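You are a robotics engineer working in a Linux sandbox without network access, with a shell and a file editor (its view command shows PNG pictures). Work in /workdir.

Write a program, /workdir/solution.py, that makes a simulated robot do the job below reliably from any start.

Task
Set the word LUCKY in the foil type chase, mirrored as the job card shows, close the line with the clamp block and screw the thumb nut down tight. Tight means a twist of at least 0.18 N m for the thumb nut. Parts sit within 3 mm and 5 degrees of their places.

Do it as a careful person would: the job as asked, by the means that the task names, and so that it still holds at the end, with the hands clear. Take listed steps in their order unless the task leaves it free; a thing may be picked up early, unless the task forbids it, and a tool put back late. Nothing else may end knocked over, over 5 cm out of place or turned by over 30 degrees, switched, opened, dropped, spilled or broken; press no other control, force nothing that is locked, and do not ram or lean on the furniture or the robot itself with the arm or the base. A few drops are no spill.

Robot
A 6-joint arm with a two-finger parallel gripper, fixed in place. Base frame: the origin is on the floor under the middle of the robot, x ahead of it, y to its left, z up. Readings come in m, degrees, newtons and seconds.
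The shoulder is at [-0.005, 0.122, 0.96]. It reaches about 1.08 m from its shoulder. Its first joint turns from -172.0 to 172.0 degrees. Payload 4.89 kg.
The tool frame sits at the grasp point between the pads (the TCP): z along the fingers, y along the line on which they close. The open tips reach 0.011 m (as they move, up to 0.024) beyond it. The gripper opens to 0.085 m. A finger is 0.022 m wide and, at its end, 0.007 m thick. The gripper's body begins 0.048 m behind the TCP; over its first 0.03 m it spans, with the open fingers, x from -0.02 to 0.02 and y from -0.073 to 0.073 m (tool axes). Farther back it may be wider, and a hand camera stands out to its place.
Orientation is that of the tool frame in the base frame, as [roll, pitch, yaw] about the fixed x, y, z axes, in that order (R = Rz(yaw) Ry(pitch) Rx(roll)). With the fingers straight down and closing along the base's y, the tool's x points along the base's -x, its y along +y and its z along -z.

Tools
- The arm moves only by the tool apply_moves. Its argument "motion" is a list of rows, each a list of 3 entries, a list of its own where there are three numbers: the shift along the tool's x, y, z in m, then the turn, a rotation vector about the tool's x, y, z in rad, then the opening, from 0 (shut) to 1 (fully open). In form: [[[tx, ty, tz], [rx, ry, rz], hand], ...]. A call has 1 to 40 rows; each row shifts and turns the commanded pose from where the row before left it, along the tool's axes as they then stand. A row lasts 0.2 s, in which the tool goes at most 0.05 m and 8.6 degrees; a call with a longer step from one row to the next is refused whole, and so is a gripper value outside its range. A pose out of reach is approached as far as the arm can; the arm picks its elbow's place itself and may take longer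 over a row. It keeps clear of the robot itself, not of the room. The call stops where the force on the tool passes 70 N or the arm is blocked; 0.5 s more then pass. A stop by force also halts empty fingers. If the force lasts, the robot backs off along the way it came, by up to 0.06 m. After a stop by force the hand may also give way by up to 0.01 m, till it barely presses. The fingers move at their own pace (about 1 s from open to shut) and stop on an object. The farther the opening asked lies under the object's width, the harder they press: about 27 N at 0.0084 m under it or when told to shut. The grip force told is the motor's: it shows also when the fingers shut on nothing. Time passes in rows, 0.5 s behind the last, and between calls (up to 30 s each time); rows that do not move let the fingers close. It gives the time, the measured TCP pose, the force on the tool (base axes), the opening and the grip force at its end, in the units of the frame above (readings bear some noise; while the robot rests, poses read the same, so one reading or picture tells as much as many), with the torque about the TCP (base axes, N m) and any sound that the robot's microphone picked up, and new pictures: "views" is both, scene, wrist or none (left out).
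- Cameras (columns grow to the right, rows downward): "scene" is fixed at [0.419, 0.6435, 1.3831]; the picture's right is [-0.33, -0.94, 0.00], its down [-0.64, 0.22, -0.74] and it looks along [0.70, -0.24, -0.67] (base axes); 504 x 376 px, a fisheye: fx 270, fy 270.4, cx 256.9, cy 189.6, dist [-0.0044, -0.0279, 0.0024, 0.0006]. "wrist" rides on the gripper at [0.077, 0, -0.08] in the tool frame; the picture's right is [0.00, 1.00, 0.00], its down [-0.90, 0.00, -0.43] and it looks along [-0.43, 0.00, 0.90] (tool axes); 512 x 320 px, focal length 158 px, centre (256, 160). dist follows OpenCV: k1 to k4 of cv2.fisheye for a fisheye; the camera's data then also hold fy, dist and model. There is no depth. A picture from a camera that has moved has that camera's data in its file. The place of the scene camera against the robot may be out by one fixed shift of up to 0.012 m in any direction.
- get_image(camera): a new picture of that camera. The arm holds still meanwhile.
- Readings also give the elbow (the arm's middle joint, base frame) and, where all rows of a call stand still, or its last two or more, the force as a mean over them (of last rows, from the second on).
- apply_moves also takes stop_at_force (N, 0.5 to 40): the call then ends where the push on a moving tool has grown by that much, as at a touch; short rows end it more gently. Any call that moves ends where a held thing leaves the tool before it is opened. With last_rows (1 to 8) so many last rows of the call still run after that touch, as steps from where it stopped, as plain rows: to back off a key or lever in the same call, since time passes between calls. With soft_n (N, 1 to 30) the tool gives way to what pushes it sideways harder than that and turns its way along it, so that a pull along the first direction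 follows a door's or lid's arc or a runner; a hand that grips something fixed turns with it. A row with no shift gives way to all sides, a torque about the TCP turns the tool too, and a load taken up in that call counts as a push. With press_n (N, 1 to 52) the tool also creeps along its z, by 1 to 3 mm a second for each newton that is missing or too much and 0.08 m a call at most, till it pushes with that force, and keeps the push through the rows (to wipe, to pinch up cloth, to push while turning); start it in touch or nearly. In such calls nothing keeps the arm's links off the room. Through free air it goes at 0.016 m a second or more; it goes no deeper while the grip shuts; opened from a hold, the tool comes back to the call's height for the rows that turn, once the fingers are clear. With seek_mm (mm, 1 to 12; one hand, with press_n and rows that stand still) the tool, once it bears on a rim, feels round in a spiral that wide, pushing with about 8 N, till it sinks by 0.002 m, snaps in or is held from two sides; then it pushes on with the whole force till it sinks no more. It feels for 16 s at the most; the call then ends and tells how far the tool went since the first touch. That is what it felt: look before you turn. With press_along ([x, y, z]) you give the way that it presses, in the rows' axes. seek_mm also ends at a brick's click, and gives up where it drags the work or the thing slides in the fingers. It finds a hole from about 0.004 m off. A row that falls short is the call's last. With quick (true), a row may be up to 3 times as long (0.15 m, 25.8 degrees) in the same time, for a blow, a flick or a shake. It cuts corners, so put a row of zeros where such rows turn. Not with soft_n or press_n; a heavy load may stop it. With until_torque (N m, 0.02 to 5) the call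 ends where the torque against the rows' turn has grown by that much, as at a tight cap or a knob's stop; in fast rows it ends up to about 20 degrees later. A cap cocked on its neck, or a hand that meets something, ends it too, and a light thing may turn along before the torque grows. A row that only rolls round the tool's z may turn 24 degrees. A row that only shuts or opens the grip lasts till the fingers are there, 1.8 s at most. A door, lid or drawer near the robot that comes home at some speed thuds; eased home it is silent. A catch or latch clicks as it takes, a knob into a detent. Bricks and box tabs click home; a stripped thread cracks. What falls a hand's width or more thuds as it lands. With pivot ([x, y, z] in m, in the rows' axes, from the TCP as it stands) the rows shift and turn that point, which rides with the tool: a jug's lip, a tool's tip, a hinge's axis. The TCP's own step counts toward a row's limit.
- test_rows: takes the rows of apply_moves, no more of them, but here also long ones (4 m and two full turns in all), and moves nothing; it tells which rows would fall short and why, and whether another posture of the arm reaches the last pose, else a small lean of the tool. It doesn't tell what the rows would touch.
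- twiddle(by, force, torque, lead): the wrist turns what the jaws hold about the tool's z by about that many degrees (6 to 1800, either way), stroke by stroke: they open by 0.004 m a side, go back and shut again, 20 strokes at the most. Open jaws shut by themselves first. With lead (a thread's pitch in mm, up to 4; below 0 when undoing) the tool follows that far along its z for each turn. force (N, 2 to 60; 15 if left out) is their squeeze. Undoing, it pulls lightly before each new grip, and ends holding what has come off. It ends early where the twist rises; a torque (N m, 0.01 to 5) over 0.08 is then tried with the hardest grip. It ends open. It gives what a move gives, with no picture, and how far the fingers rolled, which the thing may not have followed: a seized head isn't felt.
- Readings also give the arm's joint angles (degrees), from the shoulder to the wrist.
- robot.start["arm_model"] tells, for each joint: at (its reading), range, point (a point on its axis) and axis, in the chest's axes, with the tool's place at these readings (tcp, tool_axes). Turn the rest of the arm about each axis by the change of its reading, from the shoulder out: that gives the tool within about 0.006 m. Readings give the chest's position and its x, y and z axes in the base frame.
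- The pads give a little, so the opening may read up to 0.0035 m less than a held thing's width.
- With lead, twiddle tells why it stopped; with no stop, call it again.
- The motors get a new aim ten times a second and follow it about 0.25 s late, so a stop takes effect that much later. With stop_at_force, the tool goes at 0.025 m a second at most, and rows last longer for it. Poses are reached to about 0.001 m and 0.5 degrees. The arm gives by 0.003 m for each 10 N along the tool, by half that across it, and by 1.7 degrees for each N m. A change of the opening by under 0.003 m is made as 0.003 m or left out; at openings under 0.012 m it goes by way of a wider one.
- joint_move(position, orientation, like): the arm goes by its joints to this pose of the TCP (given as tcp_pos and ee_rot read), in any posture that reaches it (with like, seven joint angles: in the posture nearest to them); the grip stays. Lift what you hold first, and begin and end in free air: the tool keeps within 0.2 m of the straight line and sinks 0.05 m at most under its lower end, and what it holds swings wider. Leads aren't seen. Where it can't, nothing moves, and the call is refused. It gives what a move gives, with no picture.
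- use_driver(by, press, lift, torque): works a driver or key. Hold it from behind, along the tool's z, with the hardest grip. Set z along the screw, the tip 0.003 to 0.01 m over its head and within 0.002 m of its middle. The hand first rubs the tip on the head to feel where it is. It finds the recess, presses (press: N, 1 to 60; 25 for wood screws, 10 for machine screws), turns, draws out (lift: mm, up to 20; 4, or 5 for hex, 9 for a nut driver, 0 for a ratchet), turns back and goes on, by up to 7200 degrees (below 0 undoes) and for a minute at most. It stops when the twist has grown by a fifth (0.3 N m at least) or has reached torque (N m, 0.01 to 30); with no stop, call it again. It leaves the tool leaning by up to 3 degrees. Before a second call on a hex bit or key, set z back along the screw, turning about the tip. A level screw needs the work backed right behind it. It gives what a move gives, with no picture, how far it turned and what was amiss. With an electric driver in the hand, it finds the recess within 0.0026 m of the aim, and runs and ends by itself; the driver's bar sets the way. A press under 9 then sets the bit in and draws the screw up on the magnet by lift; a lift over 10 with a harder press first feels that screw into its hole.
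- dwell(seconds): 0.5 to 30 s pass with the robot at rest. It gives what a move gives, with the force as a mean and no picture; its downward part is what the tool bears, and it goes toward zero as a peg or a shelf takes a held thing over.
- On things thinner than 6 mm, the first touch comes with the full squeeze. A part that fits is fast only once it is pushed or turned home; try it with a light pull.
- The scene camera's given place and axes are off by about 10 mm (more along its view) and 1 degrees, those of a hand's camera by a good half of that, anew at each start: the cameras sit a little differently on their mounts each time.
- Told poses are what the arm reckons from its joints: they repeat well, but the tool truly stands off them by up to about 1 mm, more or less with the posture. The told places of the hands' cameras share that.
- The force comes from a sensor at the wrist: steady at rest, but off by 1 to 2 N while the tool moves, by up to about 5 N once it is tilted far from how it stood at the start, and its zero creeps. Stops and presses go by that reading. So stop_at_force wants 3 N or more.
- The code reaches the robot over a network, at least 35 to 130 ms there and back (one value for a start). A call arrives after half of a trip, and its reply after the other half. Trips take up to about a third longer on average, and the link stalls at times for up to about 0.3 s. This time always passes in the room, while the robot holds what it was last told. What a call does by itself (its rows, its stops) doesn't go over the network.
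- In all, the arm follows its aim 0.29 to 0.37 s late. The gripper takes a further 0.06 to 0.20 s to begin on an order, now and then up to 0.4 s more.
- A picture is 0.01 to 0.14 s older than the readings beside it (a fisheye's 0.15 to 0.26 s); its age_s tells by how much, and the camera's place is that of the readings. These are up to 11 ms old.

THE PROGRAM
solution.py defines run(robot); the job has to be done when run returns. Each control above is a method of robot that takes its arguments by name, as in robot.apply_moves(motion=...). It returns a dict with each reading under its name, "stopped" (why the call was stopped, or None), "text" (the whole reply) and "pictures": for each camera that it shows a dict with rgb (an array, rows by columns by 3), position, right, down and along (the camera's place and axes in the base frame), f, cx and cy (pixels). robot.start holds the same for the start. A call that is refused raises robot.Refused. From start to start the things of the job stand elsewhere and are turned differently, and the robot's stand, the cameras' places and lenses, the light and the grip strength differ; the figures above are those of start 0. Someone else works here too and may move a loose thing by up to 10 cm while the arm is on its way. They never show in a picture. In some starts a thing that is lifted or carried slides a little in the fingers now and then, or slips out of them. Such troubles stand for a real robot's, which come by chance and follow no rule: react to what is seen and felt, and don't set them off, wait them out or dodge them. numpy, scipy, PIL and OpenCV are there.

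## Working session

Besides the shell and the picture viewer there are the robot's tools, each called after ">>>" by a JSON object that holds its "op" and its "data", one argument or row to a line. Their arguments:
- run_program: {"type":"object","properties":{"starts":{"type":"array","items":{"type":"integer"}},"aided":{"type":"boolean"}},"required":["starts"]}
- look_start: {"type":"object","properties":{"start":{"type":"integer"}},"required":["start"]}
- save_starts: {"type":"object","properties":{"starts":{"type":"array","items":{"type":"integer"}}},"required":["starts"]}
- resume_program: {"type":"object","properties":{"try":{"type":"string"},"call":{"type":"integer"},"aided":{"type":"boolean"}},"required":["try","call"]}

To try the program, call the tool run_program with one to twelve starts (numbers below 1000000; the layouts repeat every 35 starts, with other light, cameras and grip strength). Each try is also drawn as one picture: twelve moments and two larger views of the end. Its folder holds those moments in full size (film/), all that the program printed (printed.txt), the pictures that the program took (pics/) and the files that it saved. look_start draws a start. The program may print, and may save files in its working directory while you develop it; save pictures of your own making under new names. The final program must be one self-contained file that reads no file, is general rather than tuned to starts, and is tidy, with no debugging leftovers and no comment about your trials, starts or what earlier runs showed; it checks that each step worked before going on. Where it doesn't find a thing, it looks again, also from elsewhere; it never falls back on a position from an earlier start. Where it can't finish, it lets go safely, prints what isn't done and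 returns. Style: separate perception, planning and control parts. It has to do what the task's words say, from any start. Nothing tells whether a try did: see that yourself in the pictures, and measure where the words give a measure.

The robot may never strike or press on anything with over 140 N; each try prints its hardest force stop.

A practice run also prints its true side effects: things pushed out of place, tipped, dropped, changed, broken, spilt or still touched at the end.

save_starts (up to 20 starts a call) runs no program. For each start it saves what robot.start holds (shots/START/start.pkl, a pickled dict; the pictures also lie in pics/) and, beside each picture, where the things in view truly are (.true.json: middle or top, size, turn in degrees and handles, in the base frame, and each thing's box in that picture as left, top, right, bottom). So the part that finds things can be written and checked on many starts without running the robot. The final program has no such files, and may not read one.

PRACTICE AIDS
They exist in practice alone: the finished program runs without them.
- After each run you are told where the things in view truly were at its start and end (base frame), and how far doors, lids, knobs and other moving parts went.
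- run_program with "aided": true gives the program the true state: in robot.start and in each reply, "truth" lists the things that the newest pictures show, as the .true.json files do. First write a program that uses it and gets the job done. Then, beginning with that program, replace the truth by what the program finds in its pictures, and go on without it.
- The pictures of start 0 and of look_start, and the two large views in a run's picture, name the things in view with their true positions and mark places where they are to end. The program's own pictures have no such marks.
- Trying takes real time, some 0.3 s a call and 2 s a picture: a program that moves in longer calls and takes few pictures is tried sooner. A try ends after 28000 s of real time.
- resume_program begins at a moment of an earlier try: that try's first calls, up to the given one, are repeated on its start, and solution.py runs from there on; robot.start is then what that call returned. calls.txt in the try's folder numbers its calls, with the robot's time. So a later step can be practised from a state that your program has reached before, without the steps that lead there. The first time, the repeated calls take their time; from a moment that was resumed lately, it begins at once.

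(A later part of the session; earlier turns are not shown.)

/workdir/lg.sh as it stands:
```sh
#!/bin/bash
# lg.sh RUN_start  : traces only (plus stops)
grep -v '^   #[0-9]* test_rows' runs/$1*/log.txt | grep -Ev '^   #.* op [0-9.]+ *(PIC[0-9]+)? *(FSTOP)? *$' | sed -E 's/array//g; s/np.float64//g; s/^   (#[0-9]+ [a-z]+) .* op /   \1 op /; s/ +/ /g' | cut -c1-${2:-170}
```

```bash
cd /workdir; ./lg.sh 018_start8 190 | sed -n '11,200p' | grep -Ev '^(follow|  ?solve .* -?0\.[0-5][0-9]*$)' | sed -E 's/\(\(\[/[/g; s/\.[ ,]*\]\)/]/g' | head -90
```

```text
sightings letter Y [[ 657., -460., 874], 0, 1.04), [ 570., -570., 887], 0, 0.89), [ 653., -524., 861], 0, 0.45)]
sightings letter Y [[ 657., -461., 874], 0, 1.08), [ 574., -576., 887], 0, 0.93), [ 779., -392., 861], 0, 0.66)]
sightings letter Y [[ 656., -460., 874], 0, 1.03), [ 567., -566., 887], 0, 0.87), [ 785., -396., 861], 0, 0.57)]
 solve [22. 25. 23.] 0 [ 656.86 -460.81 871.57] 178.3 ground 10.863 tilt 0.0 1.053
plan letter Y seat [ 1.5 0. 24.6] 0.0 0.0 0.037
track letter Y [0.08 0.03 0. ] -0.274 1.059
pick 0.224
 #29 apply op 0.0 stopped in row 7: the held thing left the tool; the commanded pose is now the measured one
SLIPPED letter Y [ 593. -466.5 933.3]
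DROPPED letter Y [{'name': 'letter y type', 'centre': [0.588, -0.529, 0.865], 'size': [0.022, 0.025, 0.023], 'yaw': -135.0, 'tilt': 163, 'foot_top_z': [0.849, 0.88]}]
sightings letter Y [[ 563., -580., 887], 0, 0.95), [ 587., -523., 873], 90, 0.62), [ 477., -587., 874], 0, 0.59)]
sightings letter Y [[ 562., -591., 887], 0, 0.94), [ 583., -536., 886], 90, 0.69), [ 537., -592., 886], 90, 0.52)]
sightings letter Y [[ 554., -584., 887], 0, 0.92), [ 684., -526., 874], 180, 0.76), [ 624., -525., 888], 90, 0.62)]
sightings letter Y [[ 589., -525., 860], 90, 1.17), [ 565., -584., 887], 0, 0.92), [ 478., -590., 874], 0, 0.55)]
sightings letter Y [[ 556., -574., 887], 0, 0.9), [ 592., -527., 860], 90, 0.53), [ 482., -572., 887], 0, 0.5)]
sightings letter Y [[ 561., -590., 887], 0, 0.95), [ 582., -536., 887], 180, 0.84), [ 476., -594., 874], 0, 0.49)]
sightings letter Y [[ 550., -592., 887], 0, 1.0), [ 568., -542., 875], 90, 0.42), [ 525., -596., 874], 0, 0.39)]
sightings letter Y [[ 560., -592., 887], 0, 0.95), [ 582., -539., 888], 90, 0.64), [ 476., -595., 874], 0, 0.48)]
sightings letter Y [[ 548., -580., 887], 0, 0.94), [ 619., -410., 888], 90, 0.45), [ 680., -394., 861], 0, 0.44)]
sightings letter Y [[ 593., -508., 888], 90, 0.61), [ 654., -396., 861], 0, 0.29), [ 655., -387., 874], 0, 0.29)]
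sightings letter Y [[ 590., -526., 860], 90, 1.04), [ 565., -583., 887], 0, 0.91), [ 479., -589., 874], 0, 0.57)]
 solve [21.4 25. 22. ] 90 [ 588.96 -524.78 866.95] 46.1 ground 1.277 tilt 7.802 0.827
 solve [21.4 22. 25. ] 90 [ 590.31 -525.95 866.46] 47.3 ground -1.721 tilt 15.249 0.701
 solve [22. 25. 23.] 180 [ 589.21 -524.42 867.14] 45.7 ground 0.329 tilt 7.864 0.766
sightings letter Y [[ 556., -574., 887], 0, 0.91), [ 592., -527., 860], 90, 0.54), [ 482., -572., 887], 0, 0.5)]
sightings letter Y [[ 595., -519., 873], 90, 0.66), [ 648., -523., 861], 0, 0.44), [ 603., -508., 860], 90, 0.3)]
sightings letter Y [[ 589., -526., 861], 180, 1.04), [ 566., -584., 887], 0, 0.92), [ 479., -590., 874], 0, 0.57)]
sightings letter Y [[ 557., -574., 887], 0, 0.9), [ 583., -522., 875], 90, 0.54), [ 482., -572., 887], 0, 0.5)]
sightings letter Y [[ 555., -585., 887], 0, 0.92), [ 685., -527., 873], 90, 0.89), [ 634., -525., 874], 180, 0.55)]
sightings letter Y [[ 554., -585., 887], 0, 0.94), [ 721., -528., 886], 90, 0.7), [ 683., -527., 875], 90, 0.6)]
sightings letter Y [[ 576., -578., 887], 0, 0.9), [ 769., -399., 874], 0, 0.51), [ 760., -528., 874], 0, 0.51)]
sightings letter Y [[ 556., -583., 887], 0, 0.91), [ 683., -526., 875], 90, 0.66), [ 721., -527., 886], 90, 0.63)]
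sightings letter Y [[ 572., -576., 887], 0, 0.9), [ 593., -522., 875], 90, 0.52), [ 748., -464., 874], 180, 0.42)]
sightings letter Y [[ 563., -590., 887], 0, 0.94), [ 584., -536., 887], 180, 0.66), [ 470., -595., 861], 0, 0.51)]
sightings letter Y [[ 571., -570., 887], 0, 0.9), [ 781., -397., 861], 0, 0.58), [ 592., -516., 875], 90, 0.58)]
sightings letter Y [[ 777., -400., 861], 0, 0.65), [ 767., -543., 861], 0, 0.46), [ 751., -483., 888], 90, 0.42)]
sightings letter Y [[ 765., -402., 887], 0, 0.61), [ 737., -260., 861], 0, 0.41), [ 759., -279., 874], 0, 0.37)]
sightings letter Y [[ 563., -565., 887], 0, 0.93), [ 485., -560., 887], 0, 0.6), [ 448., -542., 861], 0, 0.58)]
sightings letter Y [[ 590., -527., 860], 90, 0.62), [ 528., -596., 861], 0, 0.47), [ 623., -530., 886], 90, 0.46)]
sightings letter Y [[ 544., -580., 887], 0, 0.91), [ 612., -520., 887], 180, 0.53), [ 439., -553., 861], 0, 0.43)]
sightings letter Y [[ 559., -591., 887], 0, 0.95), [ 580., -537., 888], 90, 0.59), [ 535., -592., 886], 90, 0.56)]
sightings letter Y [[ 523., -681., 860], 90, 0.55), [ 565., -534., 886], 90, 0.44), [ 471., -592., 874], 0, 0.38)]
sightings letter Y [[ 436., -550., 861], 0, 0.57), [ 493., -595., 861], 0, 0.38), [ 468., -584., 874], 0, 0.33)]
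sightings letter Y [[ 444., -584., 874], 0, 0.38), [ 516., -680., 862], 90, 0.26), [ 476., -595., 861], 0, 0.24)]
sightings letter Y [[ 550., -581., 887], 0, 0.94), [ 636., -404., 874], 180, 0.54), [ 440., -552., 861], 0, 0.52)]
sightings letter Y [[ 569., -571., 887], 0, 0.9), [ 591., -516., 875], 90, 0.6), [ 760., -527., 874], 0, 0.58)]
sightings letter Y [[ 770., -399., 874], 0, 0.48), [ 761., -528., 874], 0, 0.46), [ 711., -531., 874], 0, 0.3)]
sightings letter Y [[ 770., -400., 874], 0, 0.51), [ 768., -528., 861], 0, 0.46), [ 694., -399., 887], 0, 0.3)]
sightings letter Y [[ 590., -528., 860], 90, 0.81), [ 748., -398., 873], 90, 0.78), [ 526., -689., 860], 90, 0.64)]
sightings letter Y [[ 779., -400., 861], 0, 0.63), [ 761., -525., 874], 0, 0.55), [ 716., -537., 861], 0, 0.4)]
sightings letter Y [[ 762., -401., 887], 0, 0.66), [ 754., -517., 887], 0, 0.43), [ 709., -254., 861], 0, 0.37)]
sightings letter Y [[ 556., -594., 874], 0, 0.93), [ 512., -696., 887], 180, 0.44), [ 536., -691., 860], 90, 0.36)]
sightings letter Y [[ 553., -584., 887], 0, 0.93), [ 681., -526., 873], 90, 0.65), [ 632., -526., 875], 90, 0.6)]
sightings letter Y [[ 769., -395., 874], 0, 0.7), [ 589., -402., 861], 0, 0.5), [ 647., -497., 887], 0, 0.45)]
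sightings letter Y [[ 589., -509., 888], 90, 0.56), [ 658., -386., 874], 0, 0.26), [ 584., -260., 874], 0, 0.23)]
sightings letter Y [[ 589., -526., 861], 180, 1.1), [ 565., -583., 887], 0, 0.9), [ 478., -589., 874], 0, 0.56)]
 solve [21.4 25. 22. ] 90 [ 589.13 -525.44 864.41] 46.9 ground 4.203 tilt 0.0 0.745
 solve [22. 25. 23.] 180 [ 588.79 -526.81 864.24] 46.0 ground 2.182 tilt 8.778 0.881
sides {0: 0.06283403493449512, 90: 0.017073978119642983, 180: 0.012552756971373076, 270: 0.019605019129676257}
plan letter Y tip [-9.72 0. 23.81] -180.0 -24.0 0.037
track letter Y [-0.18 -0.78 0. ] 0.121 0.733
pick 0.436
aside tip [ 270.2 -532.74 862.04] 3.102
sightings letter Y [[ 271., -532., 861], 180, 1.0), [ 68., -682., 887], 0, 0.48), [ 67., -706., 861], 0, 0.47)]
sightings letter Y [[ 271., -533., 861], 180, 1.12), [ 309., -470., 887], 0, 0.22), [ 149., -605., 861], 0, 0.22)]
sightings letter Y [[ 270., -532., 860], 90, 0.69), [ 345., -491., 874], 0, 0.24), [ 365., -570., 887], 180, 0.15)]
 solve [21.4 25. 22. ] 90 [ 270.52 -532.48 860.21] 78.8 ground -0.787 tilt 0.0 0.873
 solve [21.4 22. 25. ] 90 [ 271.68 -532.55 859.37] 79.6 ground -3.207 tilt 13.397 0.684
 solve [22. 25. 23.] 180 [ 270.47 -532.56 860.71] 78.8 ground -1.323 tilt 0.0 0.831
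sides {0: 0.025205223341025228, 90: 0.0160756644776327, 180: 0.4510963498078699, 270: 0.023817758913912673}
plan letter Y tip [-9.72 0. 23.31] -180.0 -24.0 0.037
track letter Y [ 0.83 -0.16 0. ] -1.618 1.12
pick 0.278
aside tip [ 278.85 -514.72 861.66] 4.886
sightings letter Y [[ 280., -512., 861], 0, 1.08), [ 429., -555., 861], 0, 0.76), [ 67., -704., 861], 0, 0.43)]
sightings letter Y [[ 280., -512., 861], 0, 1.07), [ 375., -398., 861], 0, 0.36), [ 327., -482., 861], 0, 0.19)]
sightings letter Y [[ 280., -512., 861], 0, 1.05), [ 346., -491., 874], 0, 0.22), [ 276., -474., 861], 0, 0.17)]
 solve [22. 25. 23.] 0 [ 279.98 -512.38 860.71] 78.0 ground 0.393 tilt 0.0 1.058
plan letter Y seat [ 1.5 0. 24.6] 0.0 0.0 0.037
track letter Y [-0.14 0.1 0. ] -0.177 1.042
pick 0.09
inhand letter Y [-1.5 1.58 0. ] 0.0 [-0.85 1.87 -0. ] [ 0. 5.63 -0. ] [0.7 0.9]
lower letter Y 0 0 err [-0.12 -0.36 0.68] 0.033 T [0.09 0.03 0. ]
push 3.252 [ 1.4 0. -0.5]
seated letter Y [0.28 0.35 0. ] -0.683 1.02
sightings letter K [[ 777., -537., 861], 0, 0.94), [ 536., -585., 874], 0, 0.71), [ 765., -400., 874], 0, 0.36)]
sightings letter K [[ 766., -528., 874], 0, 1.03), [ 711., -537., 861], 0, 0.24), [ 767., -514., 887], 0, 0.13)]
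sightings letter K [[ 766., -529., 874], 0, 1.06), [ 712., -532., 861], 0, 0.29), [ 781., -386., 861], 0, 0.27)]
 solve [21. 25. 23.] 0 [ 766.73 -528.59 871.51] 178.1 ground 10.8 tilt 0.0 1.029
plan letter K seat [ 2. 0. 24.6] 0.0 0.0 0.037
```

```bash
cd /workdir && ./lg.sh 018_start12 150 | grep -E '^(DROPPED|SLIPPED|plan|aside|pick|sides|seated|lower|seek|screw|push|cpu|hole| #)' | sed -E "s/'name'.*'centre'//; s/'size': \[[^]]*\], //"
```

```text
plan letter Y seat [ 1.5 0. 24.6] 0.0 0.0 0.037
pick 0.11
SLIPPED letter Y [686.3 86.2 928.9]
DROPPED letter Y [{: [0.651, 0.077, 0.889], 'yaw': 145.0, 'tilt': 90, 'foot_top_z': [0
sides {0: 0.009571928360293816, 90: 0.0430975272974731, 180: 0.023370336589122655, 270: 0.58465807988987}
plan letter Y tip [-0. -9.72 24.81] -90.0 -24.0 0.033
pick 0.007
aside tip [621.14 159.71 862.87] 5.491
plan letter Y seat [ 1.5 0. 24.6] 0.0 0.0 0.037
pick 0.332
lower letter Y 0 0 err [ 0.05 0.17 -0.2 ] -0.094 T [-0.04 -0.03 0. ]
push 5.173 [ 0.71 0.28 -1. ]
seated letter Y [ 0.08 -0.06 0. ] 0.167 1.071
plan letter K seat [ 2. 0. 24.6] 0.0 0.0 0.037
pick -0.705
lower letter K 0 0 err [-0.25 0.25 0.63] -0.088 T [-0.01 0.05 -0.01]
push 3.922 [ 0.99 0.28 -0.5 ]
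seated letter K [0.48 0.11 0. ] -0.384 1.038
plan letter C seat [ 3. 0. 24.6] 0.0 0.0 0.037
pick 0.75
SLIPPED letter C [799.8 160.4 948.9]
DROPPED letter C [{: [0.802, 0.163, 0.872], 'yaw': -143.0, 'tilt': 0, 'foot_top_z': [0
plan letter C seat [ 3. 0. 24.6] 0.0 0.0 0.037
pick 0.212
lower letter C 0 0 err [0.08 0.15 0.53] -0.04 T [-0.03 0.06 0.01]
push 3.849 [ 1.49 -0.35 -0.8 ]
seated letter C [0.91 0.11 0. ] -0.298 1.084
plan letter U seat [ 2.5 0. 24.6] 0.0 0.0 0.037
pick 0.374
lower letter U 0 0 err [-0.49 0.06 -0.15] 0.025 T [-0.04 -0.04 0.04]
push 4.534 [ 0.85 0.14 -0.7 ]
seated letter U [0.57 0.16 0. ] 0.216 1.079
plan letter L seat [ 4. 0. 24.6] 0.0 0.0 0.037
pick 0.407
SLIPPED letter L [766.1 77.7 936.9]
DROPPED letter L [{: [0.714, 0.123, 0.862], 'yaw': -156.0, 'tilt': 180, 'foot_top_z': 
sides {0: 0.025155376262805215, 90: 0.028226709011509435, 180: 0.014329524145053231, 270: 0.019479453167428787}
plan letter L tip [ 9.72 0. 23.81] 0.0 -24.0 0.037
pick -0.075
aside tip [648.76 170.9 860.24] 5.584
sides {0: 0.012571746629117572, 90: 0.009943308981627904, 180: 0.2539843088189341, 270: 0.007674975281303274}
plan letter L tip [-9.72 0. 20.81] -180.0 -24.0 0.03
pick 0.024
aside tip [624.28 176.25 861.88] 6.533
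plan letter L move [ 0. 0. 24.6] 90.0 0.0 0.029
pick 0.233
aside move [615.41 166.52 861.37] 6.099
plan letter L move [ 0. 0. 24.6] 90.0 0.0 0.029
pick -0.169
aside move [611.82 164.11 861.37] 5.903
plan letter L move [ 0. 0. 24.6] 90.0 0.0 0.029
pick -0.07
aside move [614.55 163.07 861.37] 5.893
plan letter L seat [ 4. 0. 24.6] 0.0 0.0 0.03
pick 0.234
lower letter L 0 0 err [-0.58 0.45 -0.08] -0.246 T [-0.07 -0.01 0.01]
push 4.634 [ 0.99 0.42 -0.6 ]
seated letter L [0.27 0.41 0. ] 0.468 1.067
hole 1.392
plan clamp block seat [ 0. 0. 26.4] 0.0 0.0 0.037
pick -0.169
SLIPPED clamp block [570.1 37.1 947.7]
DROPPED clamp block [{: [0.546, 0.028, 0.869], 'yaw': -14.0, 'tilt': 161, 'foot_top_z': 
hole -1.175
plan clamp block move [ 0. 0. 22.6] -180.0 0.0 0.037
pick -0.094
aside move [558.75 72.08 859.37] 4.407
hole -1.524
plan clamp block seat [ 0. 0. 26.4] 0.0 0.0 0.037
pick 0.133
lower clamp block 0 0 err [-0.21 -0.13 0.3 ] -0.023 T [-0.11 -0.02 0. ]
push 0.513 [ 0.57 0.84 -1.8 ]
seated clamp block [-0.2 -0.76 0. ] -0.558 0.49
plan thumb nut seat [ 0. 0. 20.8] 0.0 0.0 0.04
pick 0.331
SLIPPED thumb nut [544.7 -87.6 920.4]
DROPPED thumb nut [{: [0.555, -0.122, 0.858], 'yaw': -63.0, 'tilt': 0, 'foot_top_z': [0.85
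plan thumb nut seat [ 0. 0. 20.8] 90.0 0.0 0.04
pick -0.567
lower thumb nut 0 0 err [ 0.38 -0.11 5.2 ] -0.212 T [-0.16 -0.12 0. ]
 #378 apply op 28.0 the tool went since the first touch: [-0.0002, 0.0, -0.0001] stopped in row 5: it sank and bears again, or is held from two sides;
seek [ 0.52 -0.26 5. ]
 #379 twidd op 42.0 fingers rolled: 720.0 strokes: 5
screw 720.0 False [580.6 -19.7 916.6]
 #380 twidd op 42.0 fingers rolled: 720.0 strokes: 6
screw 1440.0 False [581.1 -19.9 915.2]
 #381 twidd op 42.4 fingers rolled: 423.0 strokes: 5 stopped: the twist at the wrist rose to the torque asked for
screw 1863.0 True [581.1 -19.6 913.9]
seated thumb nut [-0.03 -0.45 0. ] -1.294 0.926
cpu 182.527
```

```bash
cd /workdir && ls && wc -l src/*.py && cat src/a_parts.py src/b_camera.py
```

```text
armlib.py
build.py
collect.py
dev.py
explore1.py
glyphfit.py
lg.sh
meas.py
meas2.py
pics
runs
shots
show.py
solution.py
src
src_v1
start0
t0.py
t1.py
t2.py
t3.py
t4.py
t_fall.py
t_side.py
tlib.py
tmp
  189 src/a_parts.py
  190 src/b_camera.py
  186 src/c_shapes.py
   87 src/c_tglyph.py
  198 src/d_find.py
  222 src/f_plan.py
   83 src/g_control.py
  419 src/h_job.py
   36 src/z_debug.py
 1610 total
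"""Set LUCKY in the foil type chase, close the line with the clamp block, tighten the nut.

Sections: geometry, the parts, perception, planning, control, the job.
Lengths are in metres and angles in degrees unless a name says otherwise.
"""
import copy
from dataclasses import dataclass
from functools import lru_cache
from itertools import product

import cv2
import numpy as np
from scipy.ndimage import map_coordinates
from scipy.optimize import least_squares
from scipy.spatial.transform import Rotation

# ======================================================================== geometry

MM = 0.001
X, Y, Z = np.eye(3)


def turn(axis, degrees):
    return Rotation.from_rotvec(np.asarray(axis, float) * np.radians(degrees)).as_matrix()


def rotvec(matrix):
    return Rotation.from_matrix(matrix).as_rotvec()


def wrap(degrees, period=360.0):
    return (degrees + period / 2) % period - period / 2


def unit(vector):
    return vector / max(np.linalg.norm(vector), 1e-9)


def heading(vector):
    return float(np.degrees(np.arctan2(vector[1], vector[0])))


def angle_between(a, b):
    return float(np.degrees(np.arccos(np.clip(unit(a) @ unit(b), -1, 1))))


def apart(a, b):
    """Distance between two points as seen from above."""
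    return float(np.hypot(a[0] - b[0], a[1] - b[1]))


class Pose:
    """A rigid frame: origin p and axes R."""

    def __init__(self, p=(0, 0, 0), R=np.eye(3)):
        self.p, self.R = np.array(p, float), np.array(R, float)

    def __matmul__(self, other):
        return Pose(self.p + self.R @ other.p, self.R @ other.R)

    def inverse(self):
        return Pose(-self.R.T @ self.p, self.R.T)

    def to_world(self, points):
        return np.asarray(points) @ self.R.T + self.p

    def to_local(self, points):
        return (np.asarray(points) - self.p) @ self.R

    def shifted(self, shift):
        return Pose(self.p + shift, self.R)

    def nudged(self, step):
        """Moved by a shift and a rotation vector (rad), both in its own axes."""
        return self @ Pose(step[:3], Rotation.from_rotvec(step[3:6]).as_matrix())

    @property
    def yaw(self):
        return wrap(heading(self.R[:, 1]) - 90)

    @property
    def tilt(self):
        return angle_between(self.R[:, 2], Z)


def upright(position, yaw):
    return Pose(position, turn(Z, yaw))


def hand_axes(yaw, lean=0.0):
    """Fingers down and tool x along yaw; a positive lean points the fingers that way too."""
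    return turn(Z, yaw) @ np.diag([1.0, -1.0, -1.0]) @ turn(Y, lean)


def box_corners(low, high):
    return np.array([(x, y, z) for x in (low[0], high[0]) for y in (low[1], high[1])
                     for z in (low[2], high[2])])


# ======================================================================== the parts

@dataclass(frozen=True)
class Part:
    """A loose part. Its frame is at its middle, z up; a type's letter stands along +y."""
    name: str
    size: tuple
    letter: str = ''
    fallen_from: 'Part' = None      # set where this is the shape of a part that has fallen over
    tipped: int = 0                 # by so much about y

    @property
    def half(self):
        return np.array(self.size) / 2

    @property
    def whole(self):
        return self.fallen_from or self

    @property
    def is_round(self):
        return self.whole is NUT and self.tipped != 90

    def corners(self, pose):
        return pose.to_world(box_corners(-self.half, self.half))


def arc(x, y, rx, ry, start, end):
    angles = np.radians(np.linspace(start, end, 17))
    return list(zip(x + rx * np.cos(angles), y + ry * np.sin(angles)))


# Body width and the middle lines of the mirrored letter's strokes, in mm.
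FONT = {
    'L': (17, [[(5.2, 8.9), (5.2, -8.9), (-5.2, -8.9)]]),
    'U': (20, [[(-6.4, 9.0), *arc(0, -2.4, 6.4, 6.6, 180, 360), (6.4, 9.0)]]),
    'C': (19, [arc(-1.0, 0, 6.6, 8.7, -132, 132)]),
    'K': (21, [[(6.7, 9.2), (6.7, -9.2)], [(-6.7, 9.2), (6.7, -2.6)], [(1.5, 2.0), (-6.7, -9.2)]]),
    'Y': (22, [[(-7.4, 9.3), (0, -0.8), (7.4, 9.3)], [(0, -0.8), (0, -9.3)]]),
    'T': (18, [[(-6.0, 9.0), (6.0, 9.0)], [(0, 9.0), (0, -9.3)]]),
    'V': (23, [[(-7.9, 9.2), (0, -9.0), (7.9, 9.2)]]),
}
TYPES = {letter: Part(f'letter {letter}', (width * MM, 25 * MM, 23 * MM), letter)
         for letter, (width, _) in FONT.items()}
RELIEF = 1.6 * MM                                       # of the letter over the type's shoulder
WORD = 'LUCKY'
LINE = [TYPES[letter] for letter in reversed(WORD)]     # mirrored: from the head wall on
BLOCK = Part('clamp block', (56 * MM, 25 * MM, 19 * MM))
NUT = Part('thumb nut', (28 * MM, 28 * MM, 16 * MM))
HOLE_X, HOLE_RADIUS = 12 * MM, 3.6 * MM                 # the hole in the block
KNURL_HEIGHT, HUB_RADIUS = 10.3 * MM, 6.5 * MM          # the nut's upper and lower part
THREAD_PITCH, NUT_TORQUE = 0.8 * MM, 0.3                # 0.18 N m counts as tight
NOMINAL_BENCH_Z = 0.85

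# The chase's frame lies on the bench under the middle of its plate, x toward the stud.
FLOOR_Z, WALL_Z, STUD_Z = 16 * MM, 26 * MM, 41 * MM
HEAD_X, FOOT_X, STUD_X = -82.5 * MM, 76 * MM, 58.5 * MM
CHANNEL_Y, STUD_RADIUS = 13.3 * MM, 2.4 * MM


def seat(part):
    """Where a part belongs, in the chase's frame."""
    if part is NUT:
        return Pose((STUD_X, 0, FLOOR_Z + BLOCK.size[2] + NUT.half[2]))
    if part is BLOCK:
        return Pose((STUD_X - HOLE_X, 0, FLOOR_Z + BLOCK.half[2]))
    before = sum(other.size[0] for other in LINE[:LINE.index(part)])
    return Pose((HEAD_X + before + part.half[0], 0, FLOOR_Z + part.half[2]))


def forms_of(part):
    """The part upright, then the shapes that it shows lying on a side or upside down."""
    x, y, z = part.size
    if part is NUT:
        shapes = [((z, y, x), 90), (part.size, 180)]
    elif part is BLOCK:
        shapes = [((z, x, y), 90)]
    else:
        shapes = [((z - RELIEF, y, x), 90), ((z - RELIEF, x, y), 90), (part.size, 180)]
    return [part, *(Part(part.name, size, '', part, tipped) for size, tipped in shapes)]


# The gripper.
FULL_OPENING, FINGER_HALF_WIDTH = 0.085, 0.011


def tip_reach(opening):
    """How far the fingertips reach beyond the TCP."""
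    return float(np.interp(opening, [0.025, 0.04, 0.06, 0.085], [0.0239, 0.0224, 0.0188, 0.0108]))


# ======================================================================== perception: camera

class Mount:
    """The error of the wrist camera's told pose, and the height of the bench."""

    def __init__(self):
        self.error = np.zeros(6)
        self.bench_z = NOMINAL_BENCH_Z
        self.known = False


def measured_pose(reading):
    return Pose(reading['tcp_pos'],
                Rotation.from_euler('xyz', reading['ee_rot'], degrees=True).as_matrix())


class View:
    """One wrist picture, with the poses of camera and hand."""

    def __init__(self, reading, mount):
        picture = reading['pictures']['wrist']
        self.mount = mount
        self.rgb = np.asarray(picture['rgb'], np.float32)
        axes = np.column_stack([picture['right'], picture['down'], picture['along']])
        self.told = Pose(picture['position'], Rotation.from_matrix(axes).as_matrix())
        self.f = picture['f']
        self.centre = np.array([picture['cx'], picture['cy']]) - 0.5
        self.hand, self.opening = measured_pose(reading), reading['opening']
        smooth = np.log(cv2.GaussianBlur(self.rgb, (0, 0), 0.6) + 12)
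        self.tones = np.dstack([smooth[..., 1], smooth[..., 0] - smooth[..., 2],
                                smooth[..., 0] - smooth[..., 1]])
        self.correct()
        self.mask_gripper()
        self.tints = self.tones - self.bench_tones()
        self.wood = np.all(np.abs(self.tints) < (0.6, 0.2, 0.12), axis=2).astype(np.uint8)
        self.brass = (self.tints @ (0, 1, -2) > 0.25).astype(np.uint8)

    def correct(self):
        self.camera = self.told.nudged(self.mount.error)

    def project(self, points):
        local = self.camera.to_local(points)
        return self.f * local[..., :2] / np.maximum(local[..., 2:], MM) + self.centre

    def on_plane(self, pixels, z):
        flat = (np.asarray(pixels, float) - self.centre) / self.f
        rays = np.concatenate([flat, np.ones_like(flat[..., :1])], -1) @ self.camera.R.T
        return self.camera.p + rays * (z - self.camera.p[2]) / np.minimum(rays[..., 2:], -0.05)

    def mask_gripper(self):
        """Marks the pixels that the gripper leaves clear."""
        self.clear = np.zeros(self.rgb.shape[:2], np.uint8)
        self.clear[2:int(self.centre[1] + 0.78 * self.f), 2:-2] = 1
        tip, inner = tip_reach(self.opening), self.opening / 2
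        pad = box_corners((-0.0115, inner, tip - 0.04), (0.0115, inner + 0.011, tip))
        links = np.vstack([
            box_corners((-0.02, inner - 0.003, tip - 0.046), (0.02, inner + 0.028, tip - 0.04)),
            box_corners((-0.02, 0.004, -0.07), (0.02, 0.085, -0.055))])
        for side in (1, -1):
            for points in (pad, links):
                self.hide(self.hand.to_world(points * (1, side, 1)), 1 if self.mount.known else 14)

    def hide(self, points, margin):
        hull = cv2.convexHull(np.clip(self.project(points), -5000, 5000).round().astype(np.int32))
        cv2.fillConvexPoly(self.clear, hull, 0)
        cv2.polylines(self.clear, [hull], True, 0, 2 * margin)

    def without(self, placed):
        """The same view with the parts at the given poses masked out."""
        view = copy.copy(self)
        view.clear = self.clear.copy()
        for part, pose in placed.items():
            view.hide(part.corners(pose), 1)
        return view

    def is_clear(self, pixels):
        return sample(self.clear, pixels, order=0) > 0

    def is_steep(self, points, degrees):
        sight = self.camera.p - points
        return sight[..., 2] > np.cos(np.radians(degrees)) * np.linalg.norm(sight, axis=-1)

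    def share(self, mask, points):
        """How much of the points in sight the mask covers."""
        pixels = self.project(points)
        seen = pixels[self.is_clear(pixels)]
        return float(sample(mask, seen, order=0).mean()) if len(seen) else 0.0

    def rectify(self, image, plane, interpolation=cv2.INTER_LINEAR):
        """The image as it falls on a grid of world points."""
        pixels = np.clip(self.project(plane), -9, 9999).astype(np.float32)
        return cv2.remap(image, pixels, None, interpolation)

    def bench_tones(self):
        """The commonest light, warm tone of the picture: that of the wooden bench."""
        tones = self.tones[self.clear > 0][::5]
        warm = tones[(tones[:, 1] > 0.15) & (tones[:, 1] < 1.0) & (tones[:, 2] < 0.4)]
        warm = warm if len(warm) > 50 else tones
        return np.median(warm[warm[:, 0] >= np.percentile(warm[:, 0], 30)], axis=0)


def sample(image, pixels, order=1):
    where = np.moveaxis(pixels[..., ::-1], -1, 0)
    if image.ndim == 2:
        return map_coordinates(image, where, order=order)
    return np.stack([map_coordinates(image[..., k], where, order=order)
                     for k in range(image.shape[2])], -1)


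def plane_grid(centre, z, radius, step):
    """A level grid of world points; columns run along x and rows along y."""
    ticks = np.arange(-round(radius / step), round(radius / step) + 1) * step
    x, y = np.meshgrid(centre[0] + ticks, centre[1] + ticks)
    return np.dstack([x, y, np.full_like(x, z)])


def grain(view, plane):
    """The wood's fine pattern on the grid, and where it is seen well."""
    seen = view.rectify(cv2.erode(view.wood & view.clear, None), plane, cv2.INTER_NEAREST)
    seen = (seen * view.is_steep(plane, 54)).astype('f4')
    shade = view.rectify(np.log(view.rgb[..., 1:].mean(2) + 10), plane, cv2.INTER_CUBIC) * seen
    fine, broad = (cv2.GaussianBlur(shade, (0, 0), s) / (cv2.GaussianBlur(seen, (0, 0), s) + 1e-4)
                   for s in (1, 5))
    return (fine - broad) * seen, seen


def match_grain(first, second, plane, reach, half=12):
    """Pairs of grid points that show the same patch of wood, each with a 2 x 2 weight."""
    (pattern, seen), (other, other_seen) = first, second
    step = plane[0, 1, 0] - plane[0, 0, 0]
    reach = int(reach / step)
    usable = cv2.erode(seen * other_seen, np.ones((2 * half + 1,) * 2))
    wide, pairs = half + reach, []
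    ticks = range(wide, len(plane) - wide, half)
    for row, col in ((r, c) for r in ticks for c in ticks if usable[r, c]):
        patch = pattern[row - half:row + half + 1, col - half:col + half + 1]
        window = other[row - wide:row + wide + 1, col - wide:col + wide + 1]
        scores = cv2.matchTemplate(window, patch, cv2.TM_CCOEFF_NORMED)
        _, best, _, (i, j) = cv2.minMaxLoc(scores)
        if best < 0.7 or not (0 < i < 2 * reach and 0 < j < 2 * reach):
            continue
        s = scores[j - 1:j + 2, i - 1:i + 2].astype(float)
        slope = np.array([s[1, 2] - s[1, 0], s[2, 1] - s[0, 1]]) / 2
        mixed = (s[0, 2] + s[2, 0] - s[0, 0] - s[2, 2]) / 4
        bend = np.array([[3 * s[1, 1] - s[1].sum(), mixed], [mixed, 3 * s[1, 1] - s[:, 1].sum()]])
        sharpness, axes = np.linalg.eigh(bend)
        if sharpness[0] > 0.002:
            shift = np.array([i, j]) - reach + np.clip(np.linalg.solve(bend, slope), -1, 1)
            pairs.append((plane[row, col], plane[row, col] + np.append(shift * step, 0),
                          (axes * np.sqrt(sharpness / 0.2)).T))
    return [np.array(column) for column in zip(*pairs)]


def calibrate(mount, views, centre):
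    """Fits the mount so that the wood's grain agrees between the views; True if it does."""
    def adopt(state):
        mount.error, mount.bench_z = state[:6], NOMINAL_BENCH_Z + state[6]
        for view in views:
            view.correct()

    def misfit(state):
        adopt(state)
        gaps = [np.einsum('nij,nj->ni', weights,
                          (a.on_plane(in_a, mount.bench_z) - b.on_plane(in_b, mount.bench_z))[:, :2])
                for a, b, in_a, in_b, weights in matches]
        return np.concatenate([gap.ravel() / tolerance for gap in gaps] + [state / spread])

    spread = np.array([0.01] * 3 + [0.02] * 3 + [0.01])
    state = np.append(mount.error, mount.bench_z - NOMINAL_BENCH_Z)
    for reach, tolerance in ((0.022, 2 * MM), (0.007, 0.6 * MM), (0.004, 0.3 * MM)):
        plane = plane_grid(centre, mount.bench_z, 0.36, 1.3 * MM)
        grains = [grain(view, plane) for view in views]
        matches = []
        for i, a in enumerate(views):
            for j, b in enumerate(views[:i]):
                found = match_grain(grains[i], grains[j], plane, reach)
                if found:
                    matches.append((a, b, a.project(found[0]), b.project(found[1]), found[2]))
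        fit = least_squares(misfit, state, loss='cauchy', x_scale=spread)
        state = fit.x
        adopt(state)
    doubt = np.sqrt(np.diag(np.linalg.pinv(fit.jac.T @ fit.jac)))
    mount.known = bool(np.sum(np.abs(fit.fun) < 1) > 150 and np.median(np.abs(fit.fun)) < 1
                       and doubt[:3].max() < 0.7 * MM)
    trace('calib', len(fit.fun) // 2, np.median(np.abs(fit.fun)), state[:3] * 1000, np.degrees(state[3:6]), state[6] * 1000, doubt * 1000)  #DBG
    for view in views:
        view.mask_gripper()
    return mount.known
```

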